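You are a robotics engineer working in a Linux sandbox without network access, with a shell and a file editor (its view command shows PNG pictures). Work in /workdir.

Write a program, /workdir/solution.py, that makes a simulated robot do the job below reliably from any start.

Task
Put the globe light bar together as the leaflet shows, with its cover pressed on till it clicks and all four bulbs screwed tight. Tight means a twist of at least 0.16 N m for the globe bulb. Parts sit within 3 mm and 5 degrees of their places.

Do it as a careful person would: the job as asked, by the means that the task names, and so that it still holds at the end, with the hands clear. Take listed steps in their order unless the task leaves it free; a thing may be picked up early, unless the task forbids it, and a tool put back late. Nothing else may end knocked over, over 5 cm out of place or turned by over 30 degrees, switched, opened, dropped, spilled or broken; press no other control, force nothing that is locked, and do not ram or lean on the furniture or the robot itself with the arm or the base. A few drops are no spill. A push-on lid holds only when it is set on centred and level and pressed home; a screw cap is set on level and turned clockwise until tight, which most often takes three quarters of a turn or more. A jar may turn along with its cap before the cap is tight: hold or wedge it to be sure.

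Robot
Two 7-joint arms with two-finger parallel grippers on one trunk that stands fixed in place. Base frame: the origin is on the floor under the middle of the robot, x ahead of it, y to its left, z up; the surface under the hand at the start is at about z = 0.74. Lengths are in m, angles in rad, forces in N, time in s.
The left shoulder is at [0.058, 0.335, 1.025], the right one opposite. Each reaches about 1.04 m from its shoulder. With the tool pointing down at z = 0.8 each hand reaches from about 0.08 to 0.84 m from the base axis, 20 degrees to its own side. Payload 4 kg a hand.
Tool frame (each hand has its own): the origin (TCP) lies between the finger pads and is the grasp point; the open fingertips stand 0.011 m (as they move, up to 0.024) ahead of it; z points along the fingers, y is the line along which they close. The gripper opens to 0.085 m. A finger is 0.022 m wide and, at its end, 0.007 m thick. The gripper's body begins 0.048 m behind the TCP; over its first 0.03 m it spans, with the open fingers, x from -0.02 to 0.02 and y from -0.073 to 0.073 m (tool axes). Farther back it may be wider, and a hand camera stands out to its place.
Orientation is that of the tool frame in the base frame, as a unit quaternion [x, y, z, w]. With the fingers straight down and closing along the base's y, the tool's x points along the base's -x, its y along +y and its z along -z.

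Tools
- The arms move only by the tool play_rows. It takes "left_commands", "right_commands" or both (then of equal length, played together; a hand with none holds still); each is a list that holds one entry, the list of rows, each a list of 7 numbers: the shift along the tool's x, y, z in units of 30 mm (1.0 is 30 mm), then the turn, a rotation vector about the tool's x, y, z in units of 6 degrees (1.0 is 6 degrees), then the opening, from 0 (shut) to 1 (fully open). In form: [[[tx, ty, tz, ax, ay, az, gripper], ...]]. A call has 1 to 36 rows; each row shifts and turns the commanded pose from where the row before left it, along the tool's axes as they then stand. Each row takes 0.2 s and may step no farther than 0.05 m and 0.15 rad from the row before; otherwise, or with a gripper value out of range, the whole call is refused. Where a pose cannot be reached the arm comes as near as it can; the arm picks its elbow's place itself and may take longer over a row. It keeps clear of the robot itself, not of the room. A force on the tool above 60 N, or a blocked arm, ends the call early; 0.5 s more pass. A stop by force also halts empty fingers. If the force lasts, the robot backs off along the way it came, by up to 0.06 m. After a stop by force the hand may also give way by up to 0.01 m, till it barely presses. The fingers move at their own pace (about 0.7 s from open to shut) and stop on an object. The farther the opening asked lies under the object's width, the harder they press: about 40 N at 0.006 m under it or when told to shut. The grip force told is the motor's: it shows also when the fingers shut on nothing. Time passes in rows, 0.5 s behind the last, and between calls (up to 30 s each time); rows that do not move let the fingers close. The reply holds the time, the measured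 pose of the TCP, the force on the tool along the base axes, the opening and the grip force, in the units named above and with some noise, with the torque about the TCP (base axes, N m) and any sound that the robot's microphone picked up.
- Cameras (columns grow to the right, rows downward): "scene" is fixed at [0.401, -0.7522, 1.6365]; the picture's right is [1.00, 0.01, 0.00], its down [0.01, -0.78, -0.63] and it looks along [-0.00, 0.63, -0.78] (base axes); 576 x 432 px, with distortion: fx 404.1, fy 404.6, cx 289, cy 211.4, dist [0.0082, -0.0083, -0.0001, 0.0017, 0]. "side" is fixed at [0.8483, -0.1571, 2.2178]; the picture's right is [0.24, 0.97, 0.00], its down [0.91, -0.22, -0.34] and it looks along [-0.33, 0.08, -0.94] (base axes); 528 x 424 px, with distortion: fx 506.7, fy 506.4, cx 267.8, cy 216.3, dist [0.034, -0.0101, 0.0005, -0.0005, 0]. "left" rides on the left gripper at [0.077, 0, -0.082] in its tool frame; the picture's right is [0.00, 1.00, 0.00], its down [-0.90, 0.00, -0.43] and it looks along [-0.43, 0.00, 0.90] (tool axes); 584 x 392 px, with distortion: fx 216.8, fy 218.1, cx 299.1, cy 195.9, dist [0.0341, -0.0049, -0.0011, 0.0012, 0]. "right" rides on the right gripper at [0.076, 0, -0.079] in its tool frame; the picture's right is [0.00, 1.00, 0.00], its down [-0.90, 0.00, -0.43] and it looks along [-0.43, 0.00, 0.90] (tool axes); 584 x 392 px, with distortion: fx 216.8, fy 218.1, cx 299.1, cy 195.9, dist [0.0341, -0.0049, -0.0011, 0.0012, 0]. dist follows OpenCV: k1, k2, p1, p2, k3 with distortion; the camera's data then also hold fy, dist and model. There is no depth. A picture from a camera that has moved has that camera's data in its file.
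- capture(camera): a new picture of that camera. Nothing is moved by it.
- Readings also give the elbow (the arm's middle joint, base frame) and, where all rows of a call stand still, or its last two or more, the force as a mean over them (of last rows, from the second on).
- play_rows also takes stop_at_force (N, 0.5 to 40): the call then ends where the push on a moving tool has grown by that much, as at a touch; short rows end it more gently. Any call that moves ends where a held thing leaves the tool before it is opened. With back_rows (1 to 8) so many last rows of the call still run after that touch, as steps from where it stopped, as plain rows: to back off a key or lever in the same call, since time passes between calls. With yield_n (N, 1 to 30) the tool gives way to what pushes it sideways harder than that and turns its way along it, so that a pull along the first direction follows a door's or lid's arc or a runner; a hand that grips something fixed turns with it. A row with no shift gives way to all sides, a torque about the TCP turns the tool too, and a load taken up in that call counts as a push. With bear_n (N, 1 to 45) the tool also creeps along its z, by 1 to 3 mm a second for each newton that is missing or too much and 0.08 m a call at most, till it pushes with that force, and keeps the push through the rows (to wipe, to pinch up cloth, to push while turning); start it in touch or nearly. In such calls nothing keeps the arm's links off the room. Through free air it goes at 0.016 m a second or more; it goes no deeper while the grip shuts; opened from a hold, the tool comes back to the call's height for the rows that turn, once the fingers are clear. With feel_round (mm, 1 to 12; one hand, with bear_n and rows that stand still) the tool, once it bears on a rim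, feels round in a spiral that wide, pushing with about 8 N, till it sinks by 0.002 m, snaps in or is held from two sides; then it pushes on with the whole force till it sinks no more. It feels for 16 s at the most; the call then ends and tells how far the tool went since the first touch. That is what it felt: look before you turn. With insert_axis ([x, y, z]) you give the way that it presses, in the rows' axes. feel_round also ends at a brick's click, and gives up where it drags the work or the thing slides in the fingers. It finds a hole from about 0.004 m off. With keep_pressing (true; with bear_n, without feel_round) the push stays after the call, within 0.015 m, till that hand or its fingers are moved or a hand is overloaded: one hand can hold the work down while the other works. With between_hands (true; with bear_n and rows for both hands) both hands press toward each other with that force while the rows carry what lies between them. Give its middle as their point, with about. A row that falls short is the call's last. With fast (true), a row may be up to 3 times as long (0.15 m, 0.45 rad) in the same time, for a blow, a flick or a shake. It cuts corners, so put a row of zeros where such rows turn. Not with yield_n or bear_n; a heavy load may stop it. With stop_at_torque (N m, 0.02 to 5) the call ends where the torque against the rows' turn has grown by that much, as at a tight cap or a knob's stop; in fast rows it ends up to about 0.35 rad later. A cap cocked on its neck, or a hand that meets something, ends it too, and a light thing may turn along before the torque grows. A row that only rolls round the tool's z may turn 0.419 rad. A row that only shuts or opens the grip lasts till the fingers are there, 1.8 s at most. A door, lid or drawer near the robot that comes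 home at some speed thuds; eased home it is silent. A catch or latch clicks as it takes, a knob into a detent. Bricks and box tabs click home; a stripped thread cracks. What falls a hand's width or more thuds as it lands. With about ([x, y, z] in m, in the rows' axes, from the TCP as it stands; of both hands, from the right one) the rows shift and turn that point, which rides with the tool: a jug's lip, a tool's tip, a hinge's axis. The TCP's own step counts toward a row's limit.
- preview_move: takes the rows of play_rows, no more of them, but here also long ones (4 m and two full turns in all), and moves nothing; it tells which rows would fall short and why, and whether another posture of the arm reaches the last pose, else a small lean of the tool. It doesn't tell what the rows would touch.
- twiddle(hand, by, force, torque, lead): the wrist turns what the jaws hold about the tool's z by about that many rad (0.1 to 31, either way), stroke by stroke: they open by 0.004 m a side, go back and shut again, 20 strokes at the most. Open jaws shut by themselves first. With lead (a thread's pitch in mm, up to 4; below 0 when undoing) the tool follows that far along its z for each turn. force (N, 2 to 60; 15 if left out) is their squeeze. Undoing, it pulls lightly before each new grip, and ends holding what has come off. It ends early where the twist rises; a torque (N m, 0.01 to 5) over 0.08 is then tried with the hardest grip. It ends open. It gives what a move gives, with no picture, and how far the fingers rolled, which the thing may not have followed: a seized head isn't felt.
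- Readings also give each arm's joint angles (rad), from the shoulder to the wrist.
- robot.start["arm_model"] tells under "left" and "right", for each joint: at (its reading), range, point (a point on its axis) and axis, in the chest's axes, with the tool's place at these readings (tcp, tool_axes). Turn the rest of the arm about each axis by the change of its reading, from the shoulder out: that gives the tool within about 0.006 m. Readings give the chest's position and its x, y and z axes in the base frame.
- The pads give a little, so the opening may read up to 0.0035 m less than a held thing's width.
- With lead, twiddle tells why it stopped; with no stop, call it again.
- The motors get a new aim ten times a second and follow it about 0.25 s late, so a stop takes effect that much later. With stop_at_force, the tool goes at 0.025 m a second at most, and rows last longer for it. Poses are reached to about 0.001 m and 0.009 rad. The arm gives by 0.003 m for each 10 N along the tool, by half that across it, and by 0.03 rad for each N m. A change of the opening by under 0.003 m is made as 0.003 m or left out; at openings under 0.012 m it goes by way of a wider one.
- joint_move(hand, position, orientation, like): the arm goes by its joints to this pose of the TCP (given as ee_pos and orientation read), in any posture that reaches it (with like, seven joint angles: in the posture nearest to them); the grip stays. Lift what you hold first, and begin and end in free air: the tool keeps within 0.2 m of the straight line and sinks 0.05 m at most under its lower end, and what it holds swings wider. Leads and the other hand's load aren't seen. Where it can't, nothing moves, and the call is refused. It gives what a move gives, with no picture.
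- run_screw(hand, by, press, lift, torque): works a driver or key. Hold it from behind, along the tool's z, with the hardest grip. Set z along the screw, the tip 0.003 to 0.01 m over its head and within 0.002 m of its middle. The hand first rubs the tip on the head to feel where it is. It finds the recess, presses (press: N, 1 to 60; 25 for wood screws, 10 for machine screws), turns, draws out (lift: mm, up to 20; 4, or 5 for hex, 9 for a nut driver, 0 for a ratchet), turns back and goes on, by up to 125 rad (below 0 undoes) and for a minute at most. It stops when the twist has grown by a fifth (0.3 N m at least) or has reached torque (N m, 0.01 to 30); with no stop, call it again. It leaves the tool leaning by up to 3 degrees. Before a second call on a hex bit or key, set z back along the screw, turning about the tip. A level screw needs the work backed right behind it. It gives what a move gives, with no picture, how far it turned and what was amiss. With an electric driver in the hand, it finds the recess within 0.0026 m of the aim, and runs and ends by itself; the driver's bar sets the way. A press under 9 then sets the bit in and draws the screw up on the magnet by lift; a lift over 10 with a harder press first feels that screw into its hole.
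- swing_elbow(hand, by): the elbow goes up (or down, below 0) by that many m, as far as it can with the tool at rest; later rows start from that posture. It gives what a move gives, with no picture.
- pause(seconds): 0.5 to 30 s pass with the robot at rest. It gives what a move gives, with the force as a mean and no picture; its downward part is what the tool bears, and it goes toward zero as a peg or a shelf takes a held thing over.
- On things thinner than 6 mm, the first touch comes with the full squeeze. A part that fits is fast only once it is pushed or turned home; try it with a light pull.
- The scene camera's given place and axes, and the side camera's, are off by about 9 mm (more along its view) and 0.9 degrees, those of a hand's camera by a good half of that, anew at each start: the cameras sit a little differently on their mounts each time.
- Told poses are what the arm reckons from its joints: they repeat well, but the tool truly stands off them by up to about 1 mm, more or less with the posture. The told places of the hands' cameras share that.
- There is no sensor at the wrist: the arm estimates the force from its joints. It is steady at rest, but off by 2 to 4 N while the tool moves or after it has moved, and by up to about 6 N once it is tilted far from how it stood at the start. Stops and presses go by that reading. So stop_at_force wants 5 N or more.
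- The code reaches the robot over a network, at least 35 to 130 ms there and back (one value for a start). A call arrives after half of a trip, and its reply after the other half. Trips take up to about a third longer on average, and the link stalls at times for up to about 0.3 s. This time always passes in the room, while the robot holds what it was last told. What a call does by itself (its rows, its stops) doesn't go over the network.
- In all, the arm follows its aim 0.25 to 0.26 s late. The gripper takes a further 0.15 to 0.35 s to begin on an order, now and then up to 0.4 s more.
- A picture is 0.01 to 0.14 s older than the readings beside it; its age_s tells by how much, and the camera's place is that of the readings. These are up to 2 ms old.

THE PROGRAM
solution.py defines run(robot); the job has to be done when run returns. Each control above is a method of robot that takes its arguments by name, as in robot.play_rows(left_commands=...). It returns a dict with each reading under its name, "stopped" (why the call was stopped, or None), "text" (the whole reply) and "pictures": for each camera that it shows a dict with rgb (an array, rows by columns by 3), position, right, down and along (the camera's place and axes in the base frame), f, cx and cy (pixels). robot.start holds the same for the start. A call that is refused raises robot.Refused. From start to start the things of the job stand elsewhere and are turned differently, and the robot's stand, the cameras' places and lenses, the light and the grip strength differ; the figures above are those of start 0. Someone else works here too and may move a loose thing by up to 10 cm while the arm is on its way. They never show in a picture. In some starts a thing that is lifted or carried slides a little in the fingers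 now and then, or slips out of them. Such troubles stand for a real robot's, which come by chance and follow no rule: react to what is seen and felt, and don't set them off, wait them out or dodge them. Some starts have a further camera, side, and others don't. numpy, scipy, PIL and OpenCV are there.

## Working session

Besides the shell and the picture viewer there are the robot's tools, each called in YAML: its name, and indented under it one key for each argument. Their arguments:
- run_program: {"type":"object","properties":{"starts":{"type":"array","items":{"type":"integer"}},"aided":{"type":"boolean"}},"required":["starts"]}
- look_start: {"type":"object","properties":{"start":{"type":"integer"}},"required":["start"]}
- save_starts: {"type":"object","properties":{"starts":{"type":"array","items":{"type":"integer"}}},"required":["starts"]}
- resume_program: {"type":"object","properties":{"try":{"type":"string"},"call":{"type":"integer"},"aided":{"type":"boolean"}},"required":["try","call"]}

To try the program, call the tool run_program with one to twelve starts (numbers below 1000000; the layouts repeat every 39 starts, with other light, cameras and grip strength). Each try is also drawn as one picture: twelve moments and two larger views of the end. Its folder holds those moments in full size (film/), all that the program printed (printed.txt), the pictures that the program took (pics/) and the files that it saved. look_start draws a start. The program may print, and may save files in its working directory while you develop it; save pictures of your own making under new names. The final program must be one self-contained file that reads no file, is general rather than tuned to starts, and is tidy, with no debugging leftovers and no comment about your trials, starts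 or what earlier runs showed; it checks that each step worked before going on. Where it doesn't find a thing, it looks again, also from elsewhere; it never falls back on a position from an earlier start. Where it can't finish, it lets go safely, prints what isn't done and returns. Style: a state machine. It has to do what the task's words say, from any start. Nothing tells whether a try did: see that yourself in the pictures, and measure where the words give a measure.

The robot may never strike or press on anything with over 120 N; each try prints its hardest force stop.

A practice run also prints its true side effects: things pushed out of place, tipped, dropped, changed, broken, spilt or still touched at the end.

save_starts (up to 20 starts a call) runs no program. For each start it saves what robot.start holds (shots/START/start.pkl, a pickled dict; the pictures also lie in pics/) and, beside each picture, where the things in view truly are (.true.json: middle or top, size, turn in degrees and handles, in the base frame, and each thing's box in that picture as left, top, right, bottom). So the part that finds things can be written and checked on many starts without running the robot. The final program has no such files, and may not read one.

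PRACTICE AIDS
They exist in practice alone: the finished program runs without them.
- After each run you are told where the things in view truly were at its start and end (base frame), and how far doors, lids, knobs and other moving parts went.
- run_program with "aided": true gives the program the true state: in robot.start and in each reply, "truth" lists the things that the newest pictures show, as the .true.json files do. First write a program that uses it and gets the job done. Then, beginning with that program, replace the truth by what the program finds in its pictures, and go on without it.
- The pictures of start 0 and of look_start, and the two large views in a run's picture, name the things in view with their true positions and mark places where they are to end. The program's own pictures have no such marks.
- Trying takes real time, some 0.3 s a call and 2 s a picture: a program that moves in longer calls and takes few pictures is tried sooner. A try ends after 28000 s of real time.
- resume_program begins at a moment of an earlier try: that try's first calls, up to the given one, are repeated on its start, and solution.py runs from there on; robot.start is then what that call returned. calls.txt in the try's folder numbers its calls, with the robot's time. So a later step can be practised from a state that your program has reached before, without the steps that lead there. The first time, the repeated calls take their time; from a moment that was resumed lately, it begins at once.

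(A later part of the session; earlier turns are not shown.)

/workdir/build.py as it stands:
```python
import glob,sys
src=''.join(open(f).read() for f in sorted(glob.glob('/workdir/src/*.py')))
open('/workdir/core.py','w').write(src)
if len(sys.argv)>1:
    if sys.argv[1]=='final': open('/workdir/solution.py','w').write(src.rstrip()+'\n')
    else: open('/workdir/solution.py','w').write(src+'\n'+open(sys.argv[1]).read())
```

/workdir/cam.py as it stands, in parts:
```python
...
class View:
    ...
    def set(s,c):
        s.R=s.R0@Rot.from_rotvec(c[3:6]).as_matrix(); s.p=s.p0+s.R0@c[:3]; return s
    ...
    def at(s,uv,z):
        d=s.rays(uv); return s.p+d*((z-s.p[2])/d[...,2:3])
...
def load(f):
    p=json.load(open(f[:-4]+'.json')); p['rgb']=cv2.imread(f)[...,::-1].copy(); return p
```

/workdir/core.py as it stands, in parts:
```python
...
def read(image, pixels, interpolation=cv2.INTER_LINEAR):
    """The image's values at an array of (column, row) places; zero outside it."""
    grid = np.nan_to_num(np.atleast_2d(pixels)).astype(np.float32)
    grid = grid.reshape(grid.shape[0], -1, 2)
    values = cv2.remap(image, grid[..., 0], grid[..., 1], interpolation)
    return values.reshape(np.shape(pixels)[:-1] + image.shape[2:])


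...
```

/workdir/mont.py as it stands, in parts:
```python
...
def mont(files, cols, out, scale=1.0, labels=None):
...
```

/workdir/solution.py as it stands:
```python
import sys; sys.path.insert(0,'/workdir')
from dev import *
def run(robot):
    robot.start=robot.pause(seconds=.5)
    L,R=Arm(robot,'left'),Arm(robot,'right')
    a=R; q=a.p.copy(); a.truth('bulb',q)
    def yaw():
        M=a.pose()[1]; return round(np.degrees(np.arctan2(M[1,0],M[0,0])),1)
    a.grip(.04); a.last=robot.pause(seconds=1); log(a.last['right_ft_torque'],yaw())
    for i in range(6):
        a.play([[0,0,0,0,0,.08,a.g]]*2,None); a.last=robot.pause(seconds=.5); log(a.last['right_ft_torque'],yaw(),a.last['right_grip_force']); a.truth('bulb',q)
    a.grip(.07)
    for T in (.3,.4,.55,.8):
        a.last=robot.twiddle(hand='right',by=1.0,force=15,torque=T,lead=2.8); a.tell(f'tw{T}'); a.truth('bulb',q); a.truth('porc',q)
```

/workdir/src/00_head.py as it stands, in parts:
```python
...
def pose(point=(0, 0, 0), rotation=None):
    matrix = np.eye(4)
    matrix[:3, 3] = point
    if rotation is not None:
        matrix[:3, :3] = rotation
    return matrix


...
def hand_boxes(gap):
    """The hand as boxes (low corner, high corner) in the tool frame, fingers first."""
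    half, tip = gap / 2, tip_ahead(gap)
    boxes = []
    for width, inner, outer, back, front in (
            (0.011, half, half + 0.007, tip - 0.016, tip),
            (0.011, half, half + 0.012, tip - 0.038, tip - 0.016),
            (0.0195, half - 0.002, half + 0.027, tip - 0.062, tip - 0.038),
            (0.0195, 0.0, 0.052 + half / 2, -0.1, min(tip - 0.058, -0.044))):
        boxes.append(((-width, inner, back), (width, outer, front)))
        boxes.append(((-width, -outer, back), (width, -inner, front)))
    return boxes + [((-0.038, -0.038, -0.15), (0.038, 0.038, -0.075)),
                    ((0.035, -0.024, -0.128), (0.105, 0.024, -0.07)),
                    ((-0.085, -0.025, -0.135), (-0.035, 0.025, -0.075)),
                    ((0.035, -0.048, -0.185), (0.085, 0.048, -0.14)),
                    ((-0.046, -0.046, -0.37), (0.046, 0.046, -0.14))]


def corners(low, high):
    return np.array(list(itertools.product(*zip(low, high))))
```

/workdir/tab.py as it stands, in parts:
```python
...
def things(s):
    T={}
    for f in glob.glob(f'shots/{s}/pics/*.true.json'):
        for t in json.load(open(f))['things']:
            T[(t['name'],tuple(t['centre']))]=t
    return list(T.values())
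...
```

```bash
cd /workdir && cat src/10_view.py && cat dev.py && cat tab.py mont.py
```

```text
# ------------------------------------------------------------------ pictures

MAT_COLOUR = np.array([62.0, 86.0, 62.0])


def ramp(values, low, high):
    return np.clip((values - low) / (high - low), 0, 1)


def blur(image, sigma):
    return cv2.GaussianBlur(image, (0, 0), sigma)


def read(image, pixels, interpolation=cv2.INTER_LINEAR):
    """The image's values at an array of (column, row) places; zero outside it."""
    grid = np.nan_to_num(np.atleast_2d(pixels)).astype(np.float32)
    grid = grid.reshape(grid.shape[0], -1, 2)
    values = cv2.remap(image, grid[..., 0], grid[..., 1], interpolation)
    return values.reshape(np.shape(pixels)[:-1] + image.shape[2:])


def balance(rgb):
    """Scale the colours so that the mat, the greenest wide area, has its own colour."""
    image = rgb.astype(np.float32)
    pixels = blur(image, 1.5)[::4, ::4].reshape(-1, 3)
    pixels = pixels[(pixels.min(1) > 14) & (pixels.max(1) < 245)]
    if len(pixels) < 100:
        return image
    green = np.log(pixels + 4) @ [-0.5, 1, -0.5]
    mat = np.median(pixels[green > np.percentile(green, 93) - 0.12], 0)
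    return image * (MAT_COLOUR / mat).astype(np.float32)


class View:
    """One picture with its camera, and maps of what its colours stand for."""

    def __init__(self, picture, mount=None, tool=None, gap=FULL_GAP):
        axes = np.column_stack([picture["right"], picture["down"], picture["along"]])
        self.told = pose(picture["position"], Rotation.from_matrix(axes).as_matrix())
        self.tool, self.gap = tool, gap
        self.lens = np.array([[picture["f"], 0, picture["cx"]],
                              [0, picture.get("fy", picture["f"]), picture["cy"]], [0, 0, 1]])
        self.dist = np.array(picture.get("dist", np.zeros(5)), float)
        self.image = balance(picture["rgb"])
        red, green, blue = np.log(blur(self.image, 0.7) + 10).transpose(2, 0, 1)
        self.mat = ramp(np.minimum(green - red, green - blue), 0.08, 0.18)
        self.warm = ramp((red + green) / 2 - blue, 0.22, 0.45) * (1 - self.mat)
        self.white = ramp(self.image.min(2), 70, 150) * (1 - self.warm) * (1 - self.mat)
        self.remount(np.eye(4) if mount is None else mount)

    def remount(self, mount):
        """Set how far the camera truly sits from its told place, and mask the own hand."""
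        self.frame = self.told @ mount
        self.eye = self.frame[:3, 3]
        self.clear = np.zeros(self.mat.shape, np.float32)
        self.clear[3:-3, 3:-3] = 1
        if self.tool is not None:
            for low, high in hand_boxes(self.gap)[:9]:
                outline = self.project(apply(self.tool, corners(low, high)))
                hull = cv2.convexHull(np.round(outline).astype(np.int32))
                cv2.fillConvexPoly(self.clear, hull, 0)
            self.clear = cv2.erode(self.clear, np.ones((5, 5), np.uint8))

    def project(self, points, frame=None):
        q = local(self.frame if frame is None else frame, points)
        depth = np.maximum(q[..., 2], 1e-3)
        x, y = np.clip(q[..., 0] / depth, -9, 9), np.clip(q[..., 1] / depth, -9, 9)
        k1, k2, p1, p2, k3 = self.dist
        r2 = np.minimum(x * x + y * y, 4.0)
        radial = 1 + r2 * (k1 + r2 * (k2 + r2 * k3))
        u = x * radial + 2 * p1 * x * y + p2 * (r2 + 2 * x * x)
        v = y * radial + 2 * p2 * x * y + p1 * (r2 + 2 * y * y)
        return np.stack([u, v], -1) * np.diag(self.lens)[:2] + self.lens[:2, 2]

    def value(self, image, points):
        return read(image, self.project(points))

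    def shows(self, points):
        return self.value(self.clear, points) > 0.99

    def scale(self, point):
        """Metres per pixel at a point."""
        return np.linalg.norm(point - self.eye) / self.lens[0, 0]


class Plan:
    """A square grid on a level plane, onto which pictures are laid flat."""

    def __init__(self, middle, half, step, height):
        ticks = np.arange(-half, half, step)
        x, y = np.meshgrid(middle[0] + ticks, middle[1] + ticks, indexing="ij")
        self.points = np.stack([x, y, np.full_like(x, TABLE + height)], -1)
        self.step = step

    def lay(self, view, *images):
        pixels = view.project(self.points)
        return [read(image, pixels) for image in images]

    def ring(self, image, radius, count=12):
        """For each cell, the image's values on a circle round it."""
        angles = np.arange(count) * 2 * np.pi / count
        moves = radius / self.step * np.column_stack([np.cos(angles), np.sin(angles)])
        return np.stack([cv2.warpAffine(image, np.float32([[1, 0, a], [0, 1, b]]), image.shape)
                         for a, b in moves])

    def peaks(self, score, least, spacing, most=8):
        """The grid indices of the highest separate maxima."""
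        score, found = score.copy(), []
        while len(found) < most and score.max() > least:
            i, j = np.unravel_index(score.argmax(), score.shape)
            found.append((i, j))
            cv2.circle(score, (int(j), int(i)), int(spacing / self.step), -9, -1)
        return found

    def match(self, layers, seen, template, reach, yaws):
        """Best score and yaw per cell of a template, given as (layer, region, sign) terms."""
        ticks = np.arange(-int(reach / self.step), int(reach / self.step) + 1) * self.step
        x, y = np.meshgrid(ticks, ticks, indexing="ij")
        best, best_yaw = np.full(seen.shape, -9, np.float32), np.zeros(seen.shape)
        for yaw in yaws:
            u, v = x * np.cos(yaw) + y * np.sin(yaw), y * np.cos(yaw) - x * np.sin(yaw)
            score = 0
            for name, region, weight in template(np.abs(u), np.abs(v)):
                kernel = region.astype(np.float32) * weight / region.sum()
                score = score + cv2.filter2D((2 * layers[name] - 1) * seen, -1, kernel,
                                             borderType=cv2.BORDER_CONSTANT)
            best_yaw[score > best] = yaw
            best = np.maximum(best, score)
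        return best, best_yaw


import numpy as np, pickle, time, sys
from scipy.spatial.transform import Rotation as Rot
LOG=open('log.txt','w')
def log(*a):
    print(*a,file=LOG); LOG.flush()
def down(yaw=0.0, pitch=0.0):
    return Rot.from_euler('z',yaw).as_matrix()@np.diag([-1.,1,-1])@Rot.from_euler('y',pitch).as_matrix()
def f4(p): return ' '.join(f'{v*1000:.1f}' for v in p)
class Arm:
    def __init__(s,robot,h):
        s.r=robot; s.h=h; s.last=robot.start; s.g=min(1,s.last[h+'_finger_gap']/.085); s.sync()
    def pose(s):
        return np.array(s.last[s.h+'_ee_pos']), Rot.from_quat(s.last[s.h+'_orientation']).as_matrix()
    def sync(s): s.p,s.R=s.pose()
    def rows(s,p1,R1,g=None,step=0.04,ang=0.13):
        p0,R0=s.p,s.R; g=s.g if g is None else g; s.g=g
        R1=R0 if R1 is None else R1
        rv=Rot.from_matrix(R0.T@R1).as_rotvec(); d=np.array(p1)-p0
        n=int(max(1,np.ceil(np.linalg.norm(d)/step),np.ceil(np.linalg.norm(rv)/ang)))
        s.p,s.R=np.array(p1,float),R1
        return [[float(v) for v in [*((R0@Rot.from_rotvec(rv*i/n).as_matrix()).T@d/n/0.03),*(np.degrees(rv/n)/6),g]] for i in range(n)]
    def tell(s,tag):
        r=s.last;h=s.h; p,R=s.pose()
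        std=('time','left_','right_','chest','left joints','right joints','stopped in')
        x=[l for l in r['text'].split('\n') if not l.startswith(std)]
        log(h[0],tag,'at',f4(p),'e',f4(p-s.p),'F',r[h+'_wrist_force'],'Tz',r[h+'_ft_torque'][2],'gap',r[h+'_finger_gap'],r[h+'_grip_force'],'t',r['time'],(r['stopped'] or '')[:90],' | '.join(x)[:400])
    def play(s,rows,tag='',**k):
        for i in range(0,len(rows),36):
            s.last=s.r.play_rows(**{s.h+'_commands':[rows[i:i+36]]},**k)
            if s.last['stopped']: break
        if tag is not None: s.tell(tag)
        return s.last
    def go(s,p,R=None,g=None,step=0.04,ang=0.13,tag=None,**k):
        p0=s.p.copy()
        r=s.play(s.rows(p,R,g,step,ang),tag,**k); m,Rm=s.pose()
        if r['stopped']:
            d=s.p-p0; s.p=p0+d*((m-p0)@d)/(d@d)
        elif np.linalg.norm(m-s.p)>.002 and not k:
            if tag is None: s.tell('off')
            s.p=m
            if Rot.from_matrix(Rm.T@s.R).magnitude()>.02: s.R=Rm
        return r
    def up(s,dz,**k): return s.go(s.p+[0,0,dz],**k)
    def grip(s,gap,tag='grip'):
        s.g=gap/.085; return s.play([[0,0,0,0,0,0,s.g]],tag)
    def bear(s,n,rows=5,**k):
        return s.play([[0,0,0,0,0,0,s.g]]*rows,f'bear{n}',bear_n=n,**k)
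    def truth(s,name,near):
        T=[]
        for cam in (s.h,'scene','side'):
            T=[t for t in s.r.capture(camera=cam)['truth'] if name in t['name'] and np.linalg.norm(np.array(t['centre'])[:2]-near[:2])<.12]
            if T: break
        t=min(T,key=lambda t:np.linalg.norm(np.array(t['centre'])[:2]-near[:2]))
        log('   truth',name,t['centre'],t['yaw'],t['tilt']); return t
import json,glob,pickle,numpy as np
def things(s):
    T={}
    for f in glob.glob(f'shots/{s}/pics/*.true.json'):
        for t in json.load(open(f))['things']:
            T[(t['name'],tuple(t['centre']))]=t
    return list(T.values())
if __name__=='__main__':
  for s in range(39):
    st=pickle.load(open(f'shots/{s}/start.pkl','rb'))
    print('==',s,st['left_ee_pos'],st['left_orientation'],st['right_ee_pos'],st['right_orientation'],st['chest position'],list(st['pictures']), st['pictures']['left']['f'])
    T=things(s)
    for n in sorted(set(t['name'] for t in T)):
        L=[t for t in T if t['name']==n]
        print('  ',n[:9],set(tuple(t['size']) for t in L),' '.join(f"({t['centre'][0]:.3f},{t['centre'][1]:.3f},{t['centre'][2]:.3f} {t['yaw']:.0f}/{t['tilt']})" for t in L))
import sys, cv2, numpy as np
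def mont(files, cols, out, scale=1.0, labels=None):
    ims=[]
    for i,f in enumerate(files):
        im=cv2.imread(f) if isinstance(f,str) else f
        if im is None: im=np.zeros((100,100,3),np.uint8)
        if scale!=1: im=cv2.resize(im,None,fx=scale,fy=scale,interpolation=cv2.INTER_CUBIC if scale>1 else cv2.INTER_AREA)
        im=im.copy()
        t=labels[i] if labels else (f[-28:] if isinstance(f,str) else str(i))
        cv2.putText(im,t,(3,14),cv2.FONT_HERSHEY_SIMPLEX,0.45,(0,0,255),1)
        ims.append(im)
    h=max(i.shape[0] for i in ims); w=max(i.shape[1] for i in ims)
    rows=(len(ims)+cols-1)//cols
    M=np.zeros((rows*h,cols*w,3),np.uint8)
    for k,im in enumerate(ims):
        r,c=divmod(k,cols); M[r*h:r*h+im.shape[0],c*w:c*w+im.shape[1]]=im
    cv2.imwrite(out,M)
if __name__=='__main__':
    mont(sys.argv[4:],int(sys.argv[2]),sys.argv[1],float(sys.argv[3]))
```

```bash
cd /workdir && cat meas.py edge.py cam.py; ls runs runs/* | head -80
```

```text
from edge import *
import glob
from mont import mont
fs=sorted(glob.glob('runs/005_start0/pics/*right.png'))[1:]+sorted(glob.glob('runs/004_start0/pics/*right.png'))[1:7]
V=[View(load(f)) for f in fs]; V=[v for i,v in enumerate(V) if i not in (25,26,27)]
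par=dict(c0=.0028,c1=.0037,c2=-.0166,c3=-.0146,c4=.0037,c5=-.005,
 x=.4885,y=.001,yaw=np.pi/2,top=.760,pitch=.095,ph=.0165,cu=.012,cv=.003,co=.008,floor=.744,lu=.026,lv=.008,wv=.0235,
 h1x=.363,h1y=-.4215,h2x=.435,h2y=-.485,hro=.0135,hri=.0085,s1x=.474,s1y=-.285,s2x=.547,s2y=-.049,s3x=.545,s3y=.042,sro=.018,sri=.0145,
 rx=.565,ry=-.3235,ryaw=np.pi/2,rz=.762,rp=.04,rr=.008,ru=.066,rv=.019,kx=.345,ky=-.0635,kyaw=np.radians(92),kr=.0145,kv=.028,ku=.186,kp=.095)
import sys
N=list(par); 
L=np.array([1,1,1.])/3
def model(x):
    p=dict(zip(N,x));out=[]
    def add(name,PT,w): out.append((name,PT[0],PT[1],np.tile(w,(len(PT[0]),1))))
    c=(p['x'],p['y'])
    for k in(-1.5,-.5,.5,1.5): add('pocket',rect(c,p['yaw'],k*p['pitch'],p['ph'],p['ph'],p['top']),[0,0,0])
    add('label',rect(c,p['yaw'],0,p['lu'],p['lv'],p['top'],n=10,nv=4),[-.5,-.5,1])
    add('long',rect(c,p['yaw'],0,.2,p['wv'],p['top'],n=30,nv=0),-L)
    for h in('h1','h2'):
        add('hro',circle((p[h+'x'],p[h+'y']),p['hro'],.784),-L);add('hri',circle((p[h+'x'],p[h+'y']),p['hri'],.784),[0,0,1])
    for h in('s1','s2','s3'):
        add('sro',circle((p[h+'x'],p[h+'y']),p['sro'],.766),[-1,0,0]);add('sri',circle((p[h+'x'],p[h+'y']),p['sri'],.766),[1,0,0])
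    for k in(-1,1): add('rhole',circle((p['rx']+k*p['rp']*np.cos(p['ryaw']),p['ry']+k*p['rp']*np.sin(p['ryaw'])),p['rr'],p['rz'],24),L)
    add('redge',rect((p['rx'],p['ry']),p['ryaw'],0,p['ru'],p['rv'],p['rz'],n=14),-L)
    for k in(-1.5,-.5,.5,1.5):
      for j in(-1,1): add('cu',rect(c,p['yaw'],k*p['pitch'],p['cu'],p['cv'],p['floor'],v0=j*p['co'],n=5,nv=1),[-.5,0,.5])
    for k in(-1.5,-.5,.5,1.5): add('khole',circle((p['kx']+k*p['kp']*np.cos(p['kyaw']),p['ky']+k*p['kp']*np.sin(p['kyaw'])),p['kr'],.761,24),L)
    add('kedge',rect((p['kx'],p['ky']),p['kyaw'],0,p['ku'],p['kv'],.761,n=30),-L)
    return sum([[o[0]]*len(o[1]) for o in out],[]),*[np.vstack([o[i] for o in out]) for i in(1,2,3)]
if __name__=='__main__':
  x=np.array(list(par.values()))
  for v in V: v.set(x[:6])
  o=V[15].ortho([.55,-.32],.758,.2,.1,.00025,np.pi/2); cv2.imwrite('v/a.png',o[...,::-1])
  for reach in(6,5,4,3,2,2,1.5):
    names,P,T,W=model(x);names=np.array(names);obs=[]
    for v in V:
        v.set(x[:6]); q,n,ok,b=find(v,P,T,W,reach); ok&=(q[:,1]<220)&(np.linalg.norm(P-v.p,axis=1)<.3)&((P-v.p)@v.R[:,2]>.05); obs.append((q[ok],n[ok],ok))
    def res(x):
        P=model(x)[1]
        return np.concatenate([((v.set(x[:6]).project(P[ok])-q)*n).sum(1) for v,(q,n,ok) in zip(V,obs)])
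    r=least_squares(res,x,loss='cauchy',f_scale=reach/5,x_scale=.001,max_nfev=12);x=r.x
  print({k:round(v*1000,2) for k,v in zip(N,x.tolist())})
  nm=np.concatenate([names[o[2]] for o in obs]);vi=np.concatenate([[i]*o[2].sum() for i,o in enumerate(obs)])
  for k in set(nm): print(k,(nm==k).sum(),np.round(np.median(abs(r.fun[nm==k])),2),end='; ')
  print([round(float(np.median(abs(r.fun[vi==i]))),2) for i in range(len(V))])
  np.save('c0.npy',x[:6])
from cam import *
from scipy.optimize import least_squares
def sample(img,uv):
    sh=uv.shape[:-1]; m=uv.reshape(-1,sh[-1],2).astype(np.float32)
    return cv2.remap(img,m[...,0],m[...,1],cv2.INTER_CUBIC,borderMode=cv2.BORDER_REPLICATE).reshape(sh+img.shape[2:])
def find(view,P,T,W,reach):
    """W: per-point colour weights (N,3): response = d/dn (W.rgb), wanted positive; zeros -> magnitude"""
    uv=view.project(P); t=view.project(P+1e-4*T)-uv; t/=np.linalg.norm(t,axis=1,keepdims=True)+1e-12
    n=np.stack([t[:,1],-t[:,0]],1)
    s=np.arange(-reach-1,reach+1.01,.25)
    img=view.rgb.astype(np.float32)
    pr=sum(sample(img,uv[:,None]+s[None,:,None]*n[:,None]+k*t[:,None]) for k in(-1,0,1))/3
    g=pr[:,6:]-pr[:,:-6]; s=s[3:-3]
    r=np.where((W==0).all(1)[:,None],np.linalg.norm(g,axis=2)/1.7,(g*W[:,None]).sum(2))
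    k=np.argmax(r*(1-.3*(s/reach)**2),1); ok=(k>0)&(k<len(s)-1); k=np.clip(k,1,len(s)-2); i=np.arange(len(k))
    a,b,c=r[i,k-1],r[i,k],r[i,k+1]; o=s[k]+.25*np.clip((a-c)/(2*(a-2*b+c)-1e-9),-1,1)
    ok&=(uv[:,0]>4)&(uv[:,1]>4)&(uv[:,0]<img.shape[1]-5)&(uv[:,1]<img.shape[0]-5)&(b>12)
    return uv+o[:,None]*n,n,ok,b
def circle(c,r,z,n=36):
    a=np.arange(n)*2*np.pi/n; e=np.stack([np.cos(a),np.sin(a),0*a],1)
    return np.array([c[0],c[1],z])+r*e, np.stack([np.sin(a),-np.cos(a),0*a],1)   # image normal points outward
def rect(c,yaw,u0,hu,hv,z,v0=0,n=6,nv=None):
    nv=n if nv is None else nv
    a=np.array([np.cos(yaw),np.sin(yaw),0]);b=np.array([-np.sin(yaw),np.cos(yaw),0]);o=np.array([c[0],c[1],z])+u0*a+v0*b
    s=((np.arange(n)+.5)/n*2-1)[:,None]*.85; s2=((np.arange(nv)+.5)/max(nv,1)*2-1)[:,None]*.85
    P=np.vstack([o+hv*b+s*hu*a,o-hv*b+s*hu*a,o+hu*a+s2*hv*b,o-hu*a+s2*hv*b]);T=np.vstack([np.tile(a,(n,1)),np.tile(-a,(n,1)),np.tile(-b,(nv,1)),np.tile(b,(nv,1))])
    return P,T
import numpy as np, cv2, json
from scipy.spatial.transform import Rotation as Rot
class View:
    def __init__(s,p,corr=None):
        s.rgb=p['rgb']; s.K=np.array([[p['f'],0,p['cx']],[0,p.get('fy',p['f']),p['cy']],[0,0,1.]]); s.dist=np.array(p.get('dist',[0]*5),float)
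        R=np.column_stack([p['right'],p['down'],p['along']]); u,_,vt=np.linalg.svd(R); s.R0=u@vt; s.p0=np.array(p['position'],float)
        s.set(np.zeros(6) if corr is None else corr)
    def set(s,c):
        s.R=s.R0@Rot.from_rotvec(c[3:6]).as_matrix(); s.p=s.p0+s.R0@c[:3]; return s
    def project(s,P):
        q=(np.asarray(P,float)-s.p)@s.R; z=np.maximum(q[...,2],1e-3); x=q[...,0]/z; y=q[...,1]/z
        k1,k2,p1,p2,k3=s.dist; r2=np.minimum(x*x+y*y,4.5); g=1+r2*(k1+r2*(k2+r2*k3))
        return np.stack([s.K[0,0]*(x*g+2*p1*x*y+p2*(r2+2*x*x))+s.K[0,2], s.K[1,1]*(y*g+p1*(r2+2*y*y)+2*p2*x*y)+s.K[1,2]],-1)
    def rays(s,uv):
        uv=np.asarray(uv,float); n=cv2.undistortPointsIter(uv.reshape(-1,1,2),s.K,s.dist,None,None,(3,20,1e-9)).reshape(-1,2)
        d=np.column_stack([n,np.ones(len(n))])@s.R.T; return (d/np.linalg.norm(d,axis=1,keepdims=True)).reshape(uv.shape[:-1]+(3,))
    def at(s,uv,z):
        d=s.rays(uv); return s.p+d*((z-s.p[2])/d[...,2:3])
    def ortho(s,c,z,w,h,res,yaw=0):
        # picture: right = +u (yaw), up = +v
        u=(np.arange(int(w/res))-w/res/2+.5)*res; v=-(np.arange(int(h/res))-h/res/2+.5)*res
        U,V=np.meshgrid(u,v); P=np.stack([c[0]+U*np.cos(yaw)-V*np.sin(yaw),c[1]+U*np.sin(yaw)+V*np.cos(yaw),np.full_like(U,z)],-1)
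        m=s.project(P).astype(np.float32); return cv2.remap(s.rgb,m[...,0],m[...,1],cv2.INTER_CUBIC)
def load(f):
    p=json.load(open(f[:-4]+'.json')); p['rgb']=cv2.imread(f)[...,::-1].copy(); return p
runs:
003_start4
004_start0
005_start0
006_start0
007_start0
008_start0
009_start0
010_start0
011_start0
012_start0
013_start0

runs/003_start4:
pics

runs/004_start0:
calls.txt
film
film.png
pics
printed.txt
snap_01.pkl
snap_02.pkl
snap_03.pkl
snap_04.pkl
snap_05.pkl
snap_06.pkl
snap_07.pkl
snap_08.pkl
solution.py

runs/005_start0:
calls.txt
film
film.png
pics
printed.txt
snap_01.pkl
snap_02.pkl
snap_03.pkl
snap_04.pkl
snap_05.pkl
snap_06.pkl
snap_07.pkl
snap_08.pkl
snap_09.pkl
snap_10.pkl
snap_11.pkl
snap_12.pkl
snap_13.pkl
snap_14.pkl
snap_15.pkl
snap_16.pkl
snap_17.pkl
snap_18.pkl
snap_19.pkl
snap_20.pkl
snap_21.pkl
snap_22.pkl
snap_23.pkl
snap_24.pkl
snap_25.pkl
snap_26.pkl
snap_27.pkl
snap_28.pkl
snap_29.pkl
solution.py

runs/006_start0:
calls.txt
film
film.png
pics
printed.txt
snap_01.pkl
snap_02.pkl
snap_03.pkl
snap_04.pkl
snap_05.pkl
```

```bash
cd /workdir && python3 mont.py v/a.png 2 1.0 shots/0/pics/000_scene.png shots/0/pics/000_side.png shots/0/pics/000_left.png shots/0/pics/000_right.png; ls shots/0/pics; ls runs/004_start0/pics runs/005_start0/pics | head -30; for r in runs/0*; do echo $r $(ls $r/pics/*.png | wc -l); done; cat shots/0/pics/000_scene.true.json | head -c 1200
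```

```text
000_left.json
000_left.png
000_left.true.json
000_right.json
000_right.png
000_right.true.json
000_scene.json
000_scene.png
000_scene.true.json
000_side.json
000_side.png
000_side.true.json
runs/004_start0/pics:
000_left.json
000_left.png
000_right.json
000_right.png
000_scene.json
000_scene.png
000_side.json
000_side.png
003_right.json
003_right.png
005_right.json
005_right.png
008_right.json
008_right.png
010_right.json
010_right.png
012_right.json
012_right.png
014_right.json
014_right.png
018_right.json
018_right.png
023_right.json
023_right.png

runs/005_start0/pics:
000_left.json
000_left.png
000_right.json
runs/003_start4 4
runs/004_start0 12
runs/005_start0 33
runs/006_start0 10
runs/007_start0 23
runs/008_start0 12
runs/009_start0 19
runs/010_start0 18
runs/011_start0 16
runs/012_start0 6
runs/013_start0 16
{"time_s": 0.0, "things": [{"name": "porcelain lampholder", "centre": [0.443, 0.448, 0.762], "size": [0.032, 0.032, 0.044], "yaw": 153.0, "tilt": 0, "foot_top_z": [0.74, 0.784]}, {"name": "brass sleeve", "centre": [0.545, 0.042, 0.753], "size": [0.036, 0.036, 0.026], "yaw": 93.0, "tilt": 0, "foot_top_z": [0.74, 0.766], "box": [331, 187, 344, 202]}, {"name": "porcelain lampholder", "centre": [0.425, 0.122, 0.762], "size": [0.032, 0.032, 0.044], "yaw": 24.0, "tilt": 0, "foot_top_z": [0.74, 0.784], "box": [289, 164, 302, 182]}, {"name": "brass sleeve", "centre": [0.685, 0.386, 0.753], "size": [0.036, 0.036, 0.026], "yaw": -73.0, "tilt": 0, "foot_top_z": [0.74, 0.766], "box": [365, 115, 376, 127]}, {"name": "porcelain lampholder", "centre": [0.363, -0.423, 0.762], "size": [0.032, 0.032, 0.044], "yaw": -175.0, "tilt": 0, "foot_top_z": [0.74, 0.784], "box": [260, 340, 275, 360]}, {"name": "brass sleeve", "centre": [0.547, -0.051, 0.753], "size": [0.036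, 0.036, 0.026], "yaw": 144.0, "tilt": 0, "foot_top_z": [0.74, 0.766], "box": [332, 211, 346, 227]}, {"name": "porcelain lampholder", "centre": [0.435, -0.487, 0.762], "size": [0.032, 0.032, 0.044], "yaw": 61.0, "tilt": 0, "foot_top_z": [0.
```

View /workdir/v/a.png

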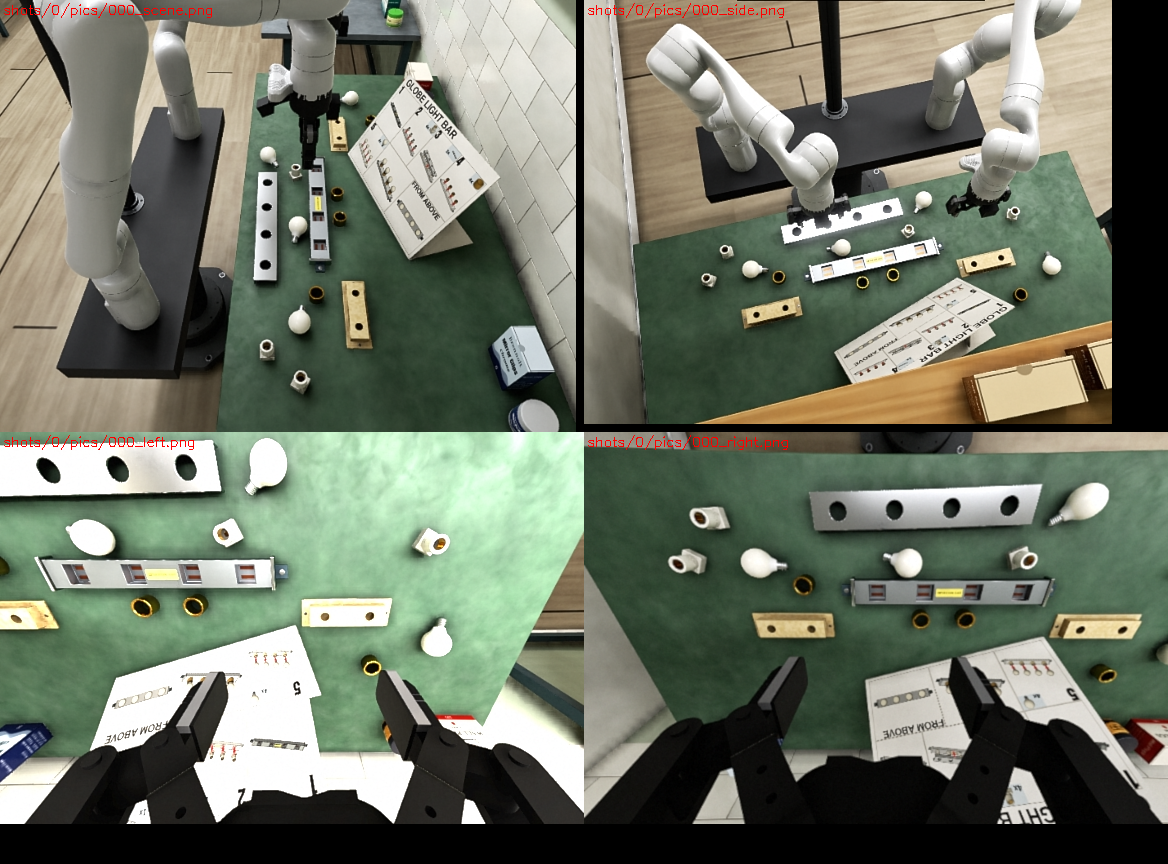

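```bash
cd /workdir && python3 - <<'E'
import glob
from mont import mont
import cv2
fs=[f for r in ('006','007','008','009','010','011','012','013') for f in sorted(glob.glob(f'runs/{r}_start0/pics/*.png')) if ('right' in f or 'left' in f) and '000_' not in f]
print(len(fs))
ims=[cv2.imread(f)[40:330,130:470] for f in fs]
mont(ims,10,'v/a.png',0.5,[f[5:8]+' '+f.split('/')[-1][:5] for f in fs])
E
```

```text
104
```

View /workdir/v/a.png

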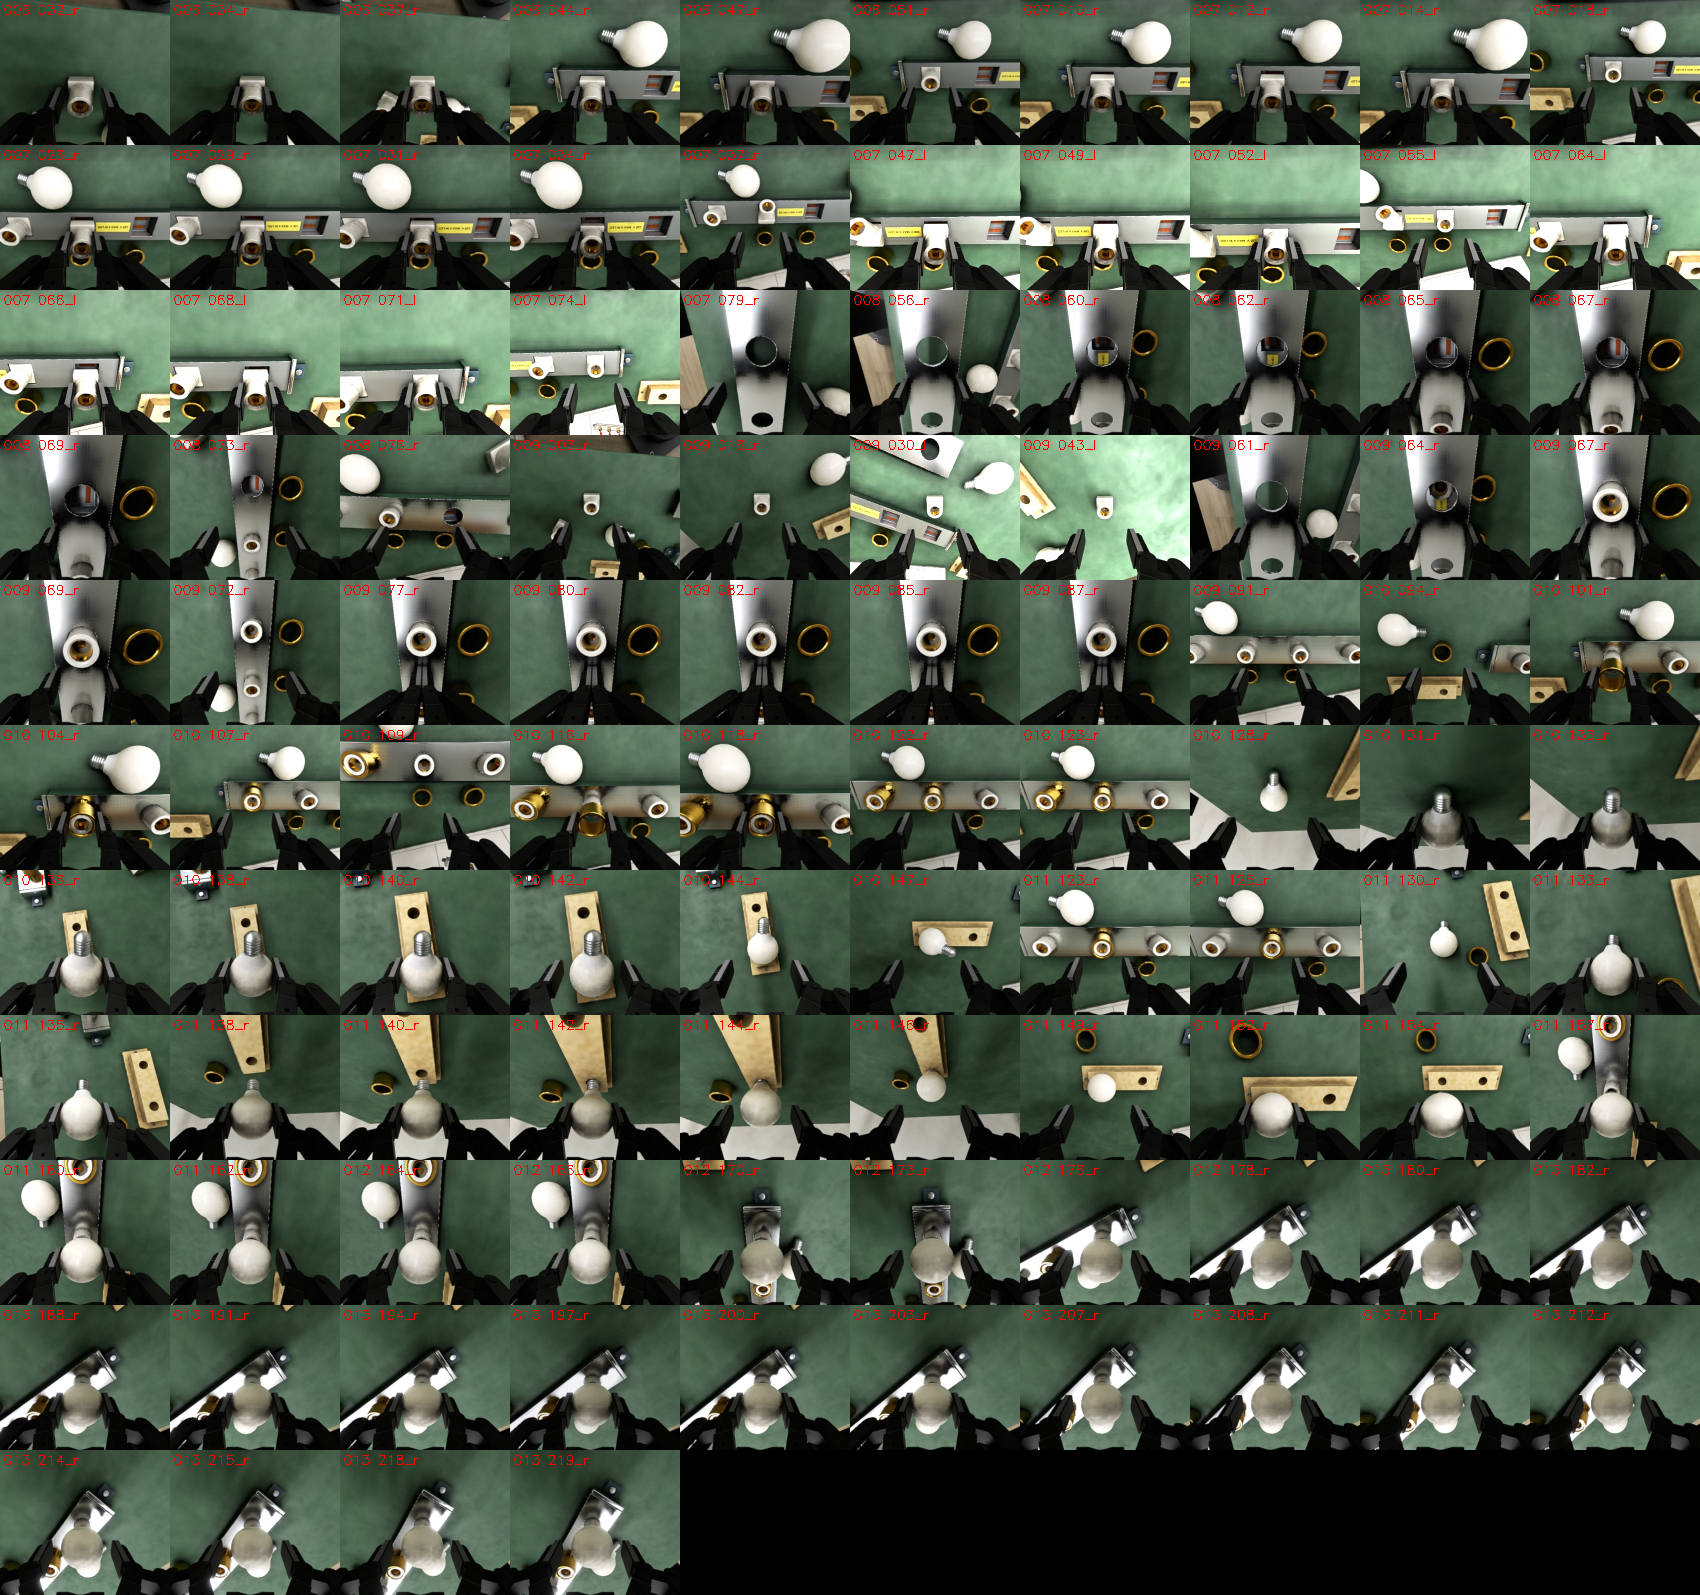

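```bash
cd /workdir && python3 - <<'E'
from mont import mont
import cv2
fs=['007_start0/pics/010_right','007_start0/pics/064_left','010_start0/pics/101_right','011_start0/pics/138_right','009_start0/pics/064_right','010_start0/pics/128_right']
ims=[cv2.imread('runs/'+f+'.png')[90:300,180:420] for f in fs]
mont(ims,3,'v/a.png',2.0,fs)
E
cat runs/007_start0/pics/010_right.json; head -20 runs/007_start0/calls.txt | cut -c1-200
```

```text
{"position": [0.413, -0.1406, 0.8926], "right": [-0.0017, 1.0, -0.0001], "down": [0.9032, 0.0017, 0.4292], "along": [0.4292, 0.0006, -0.9032], "f": 216.8, "cx": 299.1, "cy": 195.9, "fy": 218.1, "dist": [0.0341, -0.0049, -0.0011, 0.0012, 0], "model": "radial", "age_s": 0.047}1 2.3 s play_rows
2 4.9 s play_rows
3 6.1 s play_rows
4 7.4 s play_rows
5 8.4 s play_rows
6 10.7 s play_rows
7 11.5 s play_rows
8 11.5 s capture
9 12.3 s play_rows
10 12.4 s capture
11 15.2 s play_rows
12 15.2 s capture
13 16.4 s play_rows
14 17.4 s play_rows
15 17.4 s capture
16 20.5 s play_rows
17 21.9 s play_rows
18 24.0 s play_rows
19 24.9 s play_rows
20 28.0 s play_rows
```

View /workdir/v/a.png

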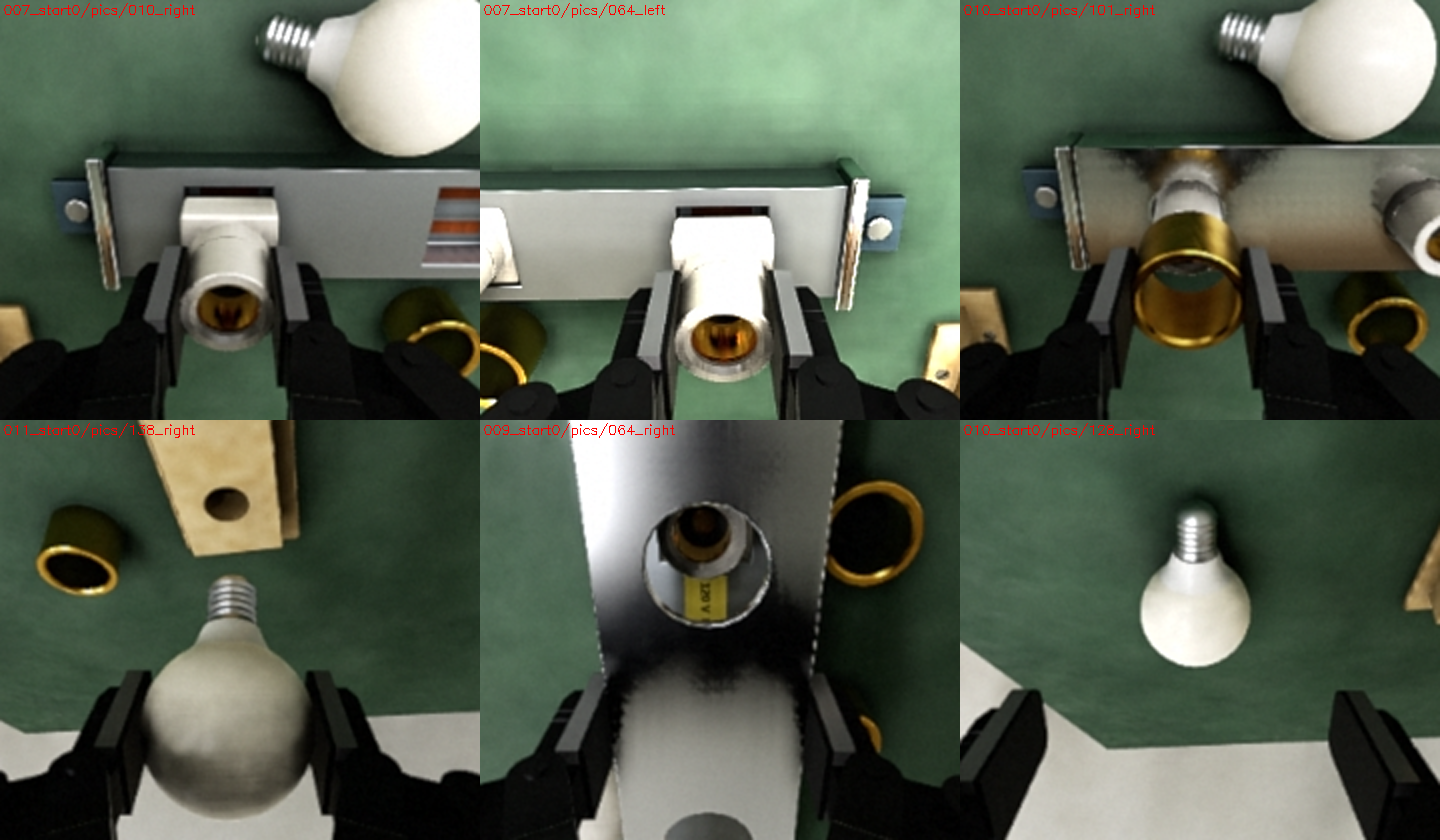

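```bash
cd /workdir && python3 - <<'E'
from cam import *
from tab import things
import numpy as np, pickle
v=View(load('shots/0/pics/000_side.png'))
for z in (1.2,1.3,1.4,1.5,1.6,1.7): print(z, v.at([[100,410],[520,324]],z).round(3).tolist())
s=View(load('shots/0/pics/000_scene.png'))
print('table back', s.at([[432,100],[575,400]],.74).round(3).tolist(),'front',s.at([[258,75],[220,420]],.74).round(3).tolist())
print('right end', v.at([[50,245],[62,400]],.74).round(3).tolist(),'left end', v.at([[486,152],[520,235]],.74).round(3).tolist())
U=[];mx=[];names=set()
for k in range(39):
    T=things(k); names|={t['name'] for t in T}
    ch=[t for t in T if 'channel' in t['name']][0]; c=np.array(ch['centre']); a=np.radians(ch['yaw']); e=np.array([np.cos(a),np.sin(a)]); n=np.array([e[1],-e[0]]); 
    if n@c[:2]<0: e,n=-e,-n
    d=[min(np.linalg.norm(c[:2]+e*u-[.058,sg*.335]) for sg in(1,-1)) for u in(-.1425,-.0475,.0475,.1425)]
    mx.append(round(max(d),3))
    P=[t for t in T if any(w in t['name'] for w in('lampholder','sleeve','globe bulb'))]
    O=[t for t in T if not any(w in t['name'] for w in('lampholder','sleeve','globe bulb','channel','cover','rack','leaflet'))]
    for t in P: 
        q=np.array(t['centre'])[:2]; U.append(((q-c[:2])@e,(q-c[:2])@n,min([np.linalg.norm(q-o['centre'][:2])-np.hypot(*o['size'][:2])/2 for o in O]+[9])))
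U=np.array(U); print(U.min(0),U.max(0),np.sort(U[:,2])[:10]); print(mx); print(names)
E
```

```text
1.2 [[0.789, -0.464, 1.2], [0.826, 0.359, 1.2]]
1.3 [[0.794, -0.434, 1.3], [0.828, 0.309, 1.3]]
1.4 [[0.8, -0.404, 1.4], [0.83, 0.258, 1.4]]
1.5 [[0.806, -0.374, 1.5], [0.832, 0.207, 1.5]]
1.6 [[0.812, -0.343, 1.6], [0.835, 0.156, 1.6]]
1.7 [[0.818, -0.313, 1.7], [0.837, 0.106, 1.7]]
table back [[0.917, 0.509, 0.74], [0.99, -0.52, 0.74]] front [[0.268, 0.668, 0.74], [0.26, -0.564, 0.74]]
right end [[0.261, -0.691, 0.74], [0.711, -0.699, 0.74]] left end [[0.279, 0.708, 0.74], [0.567, 0.7, 0.74]]Traceback (most recent call last):
  File "<stdin>", line 12, in <module>
IndexError: list index out of range
```

```bash
cd /workdir && python3 - <<'E'
from tab import things
import numpy as np, pickle
print({t['name'] for k in range(39) for t in things(k)})
U=[];mx=[]
for k in range(39):
    T=things(k)
    ch=[t for t in T if abs(t['centre'][2]-.752)<.006 and max(t['size'])>.39][0]; c=np.array(ch['centre']); a=np.radians(ch['yaw']); e=np.array([np.cos(a),np.sin(a)]); n=np.array([e[1],-e[0]]); 
    if n@c[:2]<0: e,n=-e,-n
    d=[min(np.linalg.norm(c[:2]+e*u-[.058,sg*.335]) for sg in(1,-1)) for u in(-.1425,-.0475,.0475,.1425)]
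    mx.append(round(float(max(d)),3))
    P=[t for t in T if any(w in t['name'] for w in('lampholder','sleeve','globe bulb'))]
    O=[t for t in T if t is not ch and not any(w in t['name'] for w in('lampholder','sleeve','globe bulb','channel','cover','rack','leaflet'))]
    for t in P: 
        q=np.array(t['centre'])[:2]; U.append(((q-c[:2])@e,(q-c[:2])@n,min([np.linalg.norm(q-o['centre'][:2])-np.hypot(*o['size'][:2])/2 for o in O]+[9])))
U=np.array(U); print(ch, U.min(0),U.max(0),np.sort(U[:,2])[:10]); print(mx)
E
```

```text
{'chrome cover', 'porcelain lampholder', 'brass sleeve', 'wire nut pot cap', 'wire nut pot', 'globe bulb', 'light bar leaflet'}Traceback (most recent call last):
  File "<stdin>", line 7, in <module>
IndexError: list index out of range
```

```bash
cd /workdir && python3 - <<'E'
import re
s=open('src/00_head.py').read()
old=s[s.index("    return boxes + [((-0.038"):s.index("def corners")]
new='''    return boxes + [((-0.038, -0.038, -0.15), (0.038, 0.038, -0.075)),
                    ((0.035, -0.02, -0.128), (0.102, 0.02, -0.07)),
                    ((-0.062, -0.025, -0.13), (-0.035, 0.025, -0.08)),
                    ((0.035, -0.048, -0.18), (0.08, 0.048, -0.138)),
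                    ((-0.046, -0.046, -0.37), (0.046, 0.046, -0.14))]


'''
open('src/00_head.py','w').write(s.replace(old,new))
E
python3 build.py && cat > t_maps.py <<'E'
from core import *
import pickle,sys
from mont import mont
def views(s):
    st=pickle.load(open(f'shots/{s}/start.pkl','rb')); out={}
    for c,p in st['pictures'].items():
        tool=pose(st[c+'_ee_pos'],Rotation.from_quat(st[c+'_orientation']).as_matrix()) if c in('left','right') else None
        out[c]=View(p,tool=tool)
    return out
if __name__=='__main__':
    ims=[];lab=[]
    for a in sys.argv[1:]:
        s,c=a.split(':'); v=views(int(s))[c]
        ims.append(np.clip(v.image,0,255).astype(np.uint8)[...,::-1]); lab.append(a)
        m=v.mat[...,None]*[0,110,0]+v.warm[...,None]*[0,140,255]+v.white[...,None]*[255,255,255]
        ims.append((m*(.5+.5*v.clear[...,None])).astype(np.uint8)); lab.append(a)
    mont(ims,4,'v/a.png',0.7,lab)
E
python3 t_maps.py 0:left 10:left 3:right 7:right 19:scene 12:left
```

```text
(no output)
```

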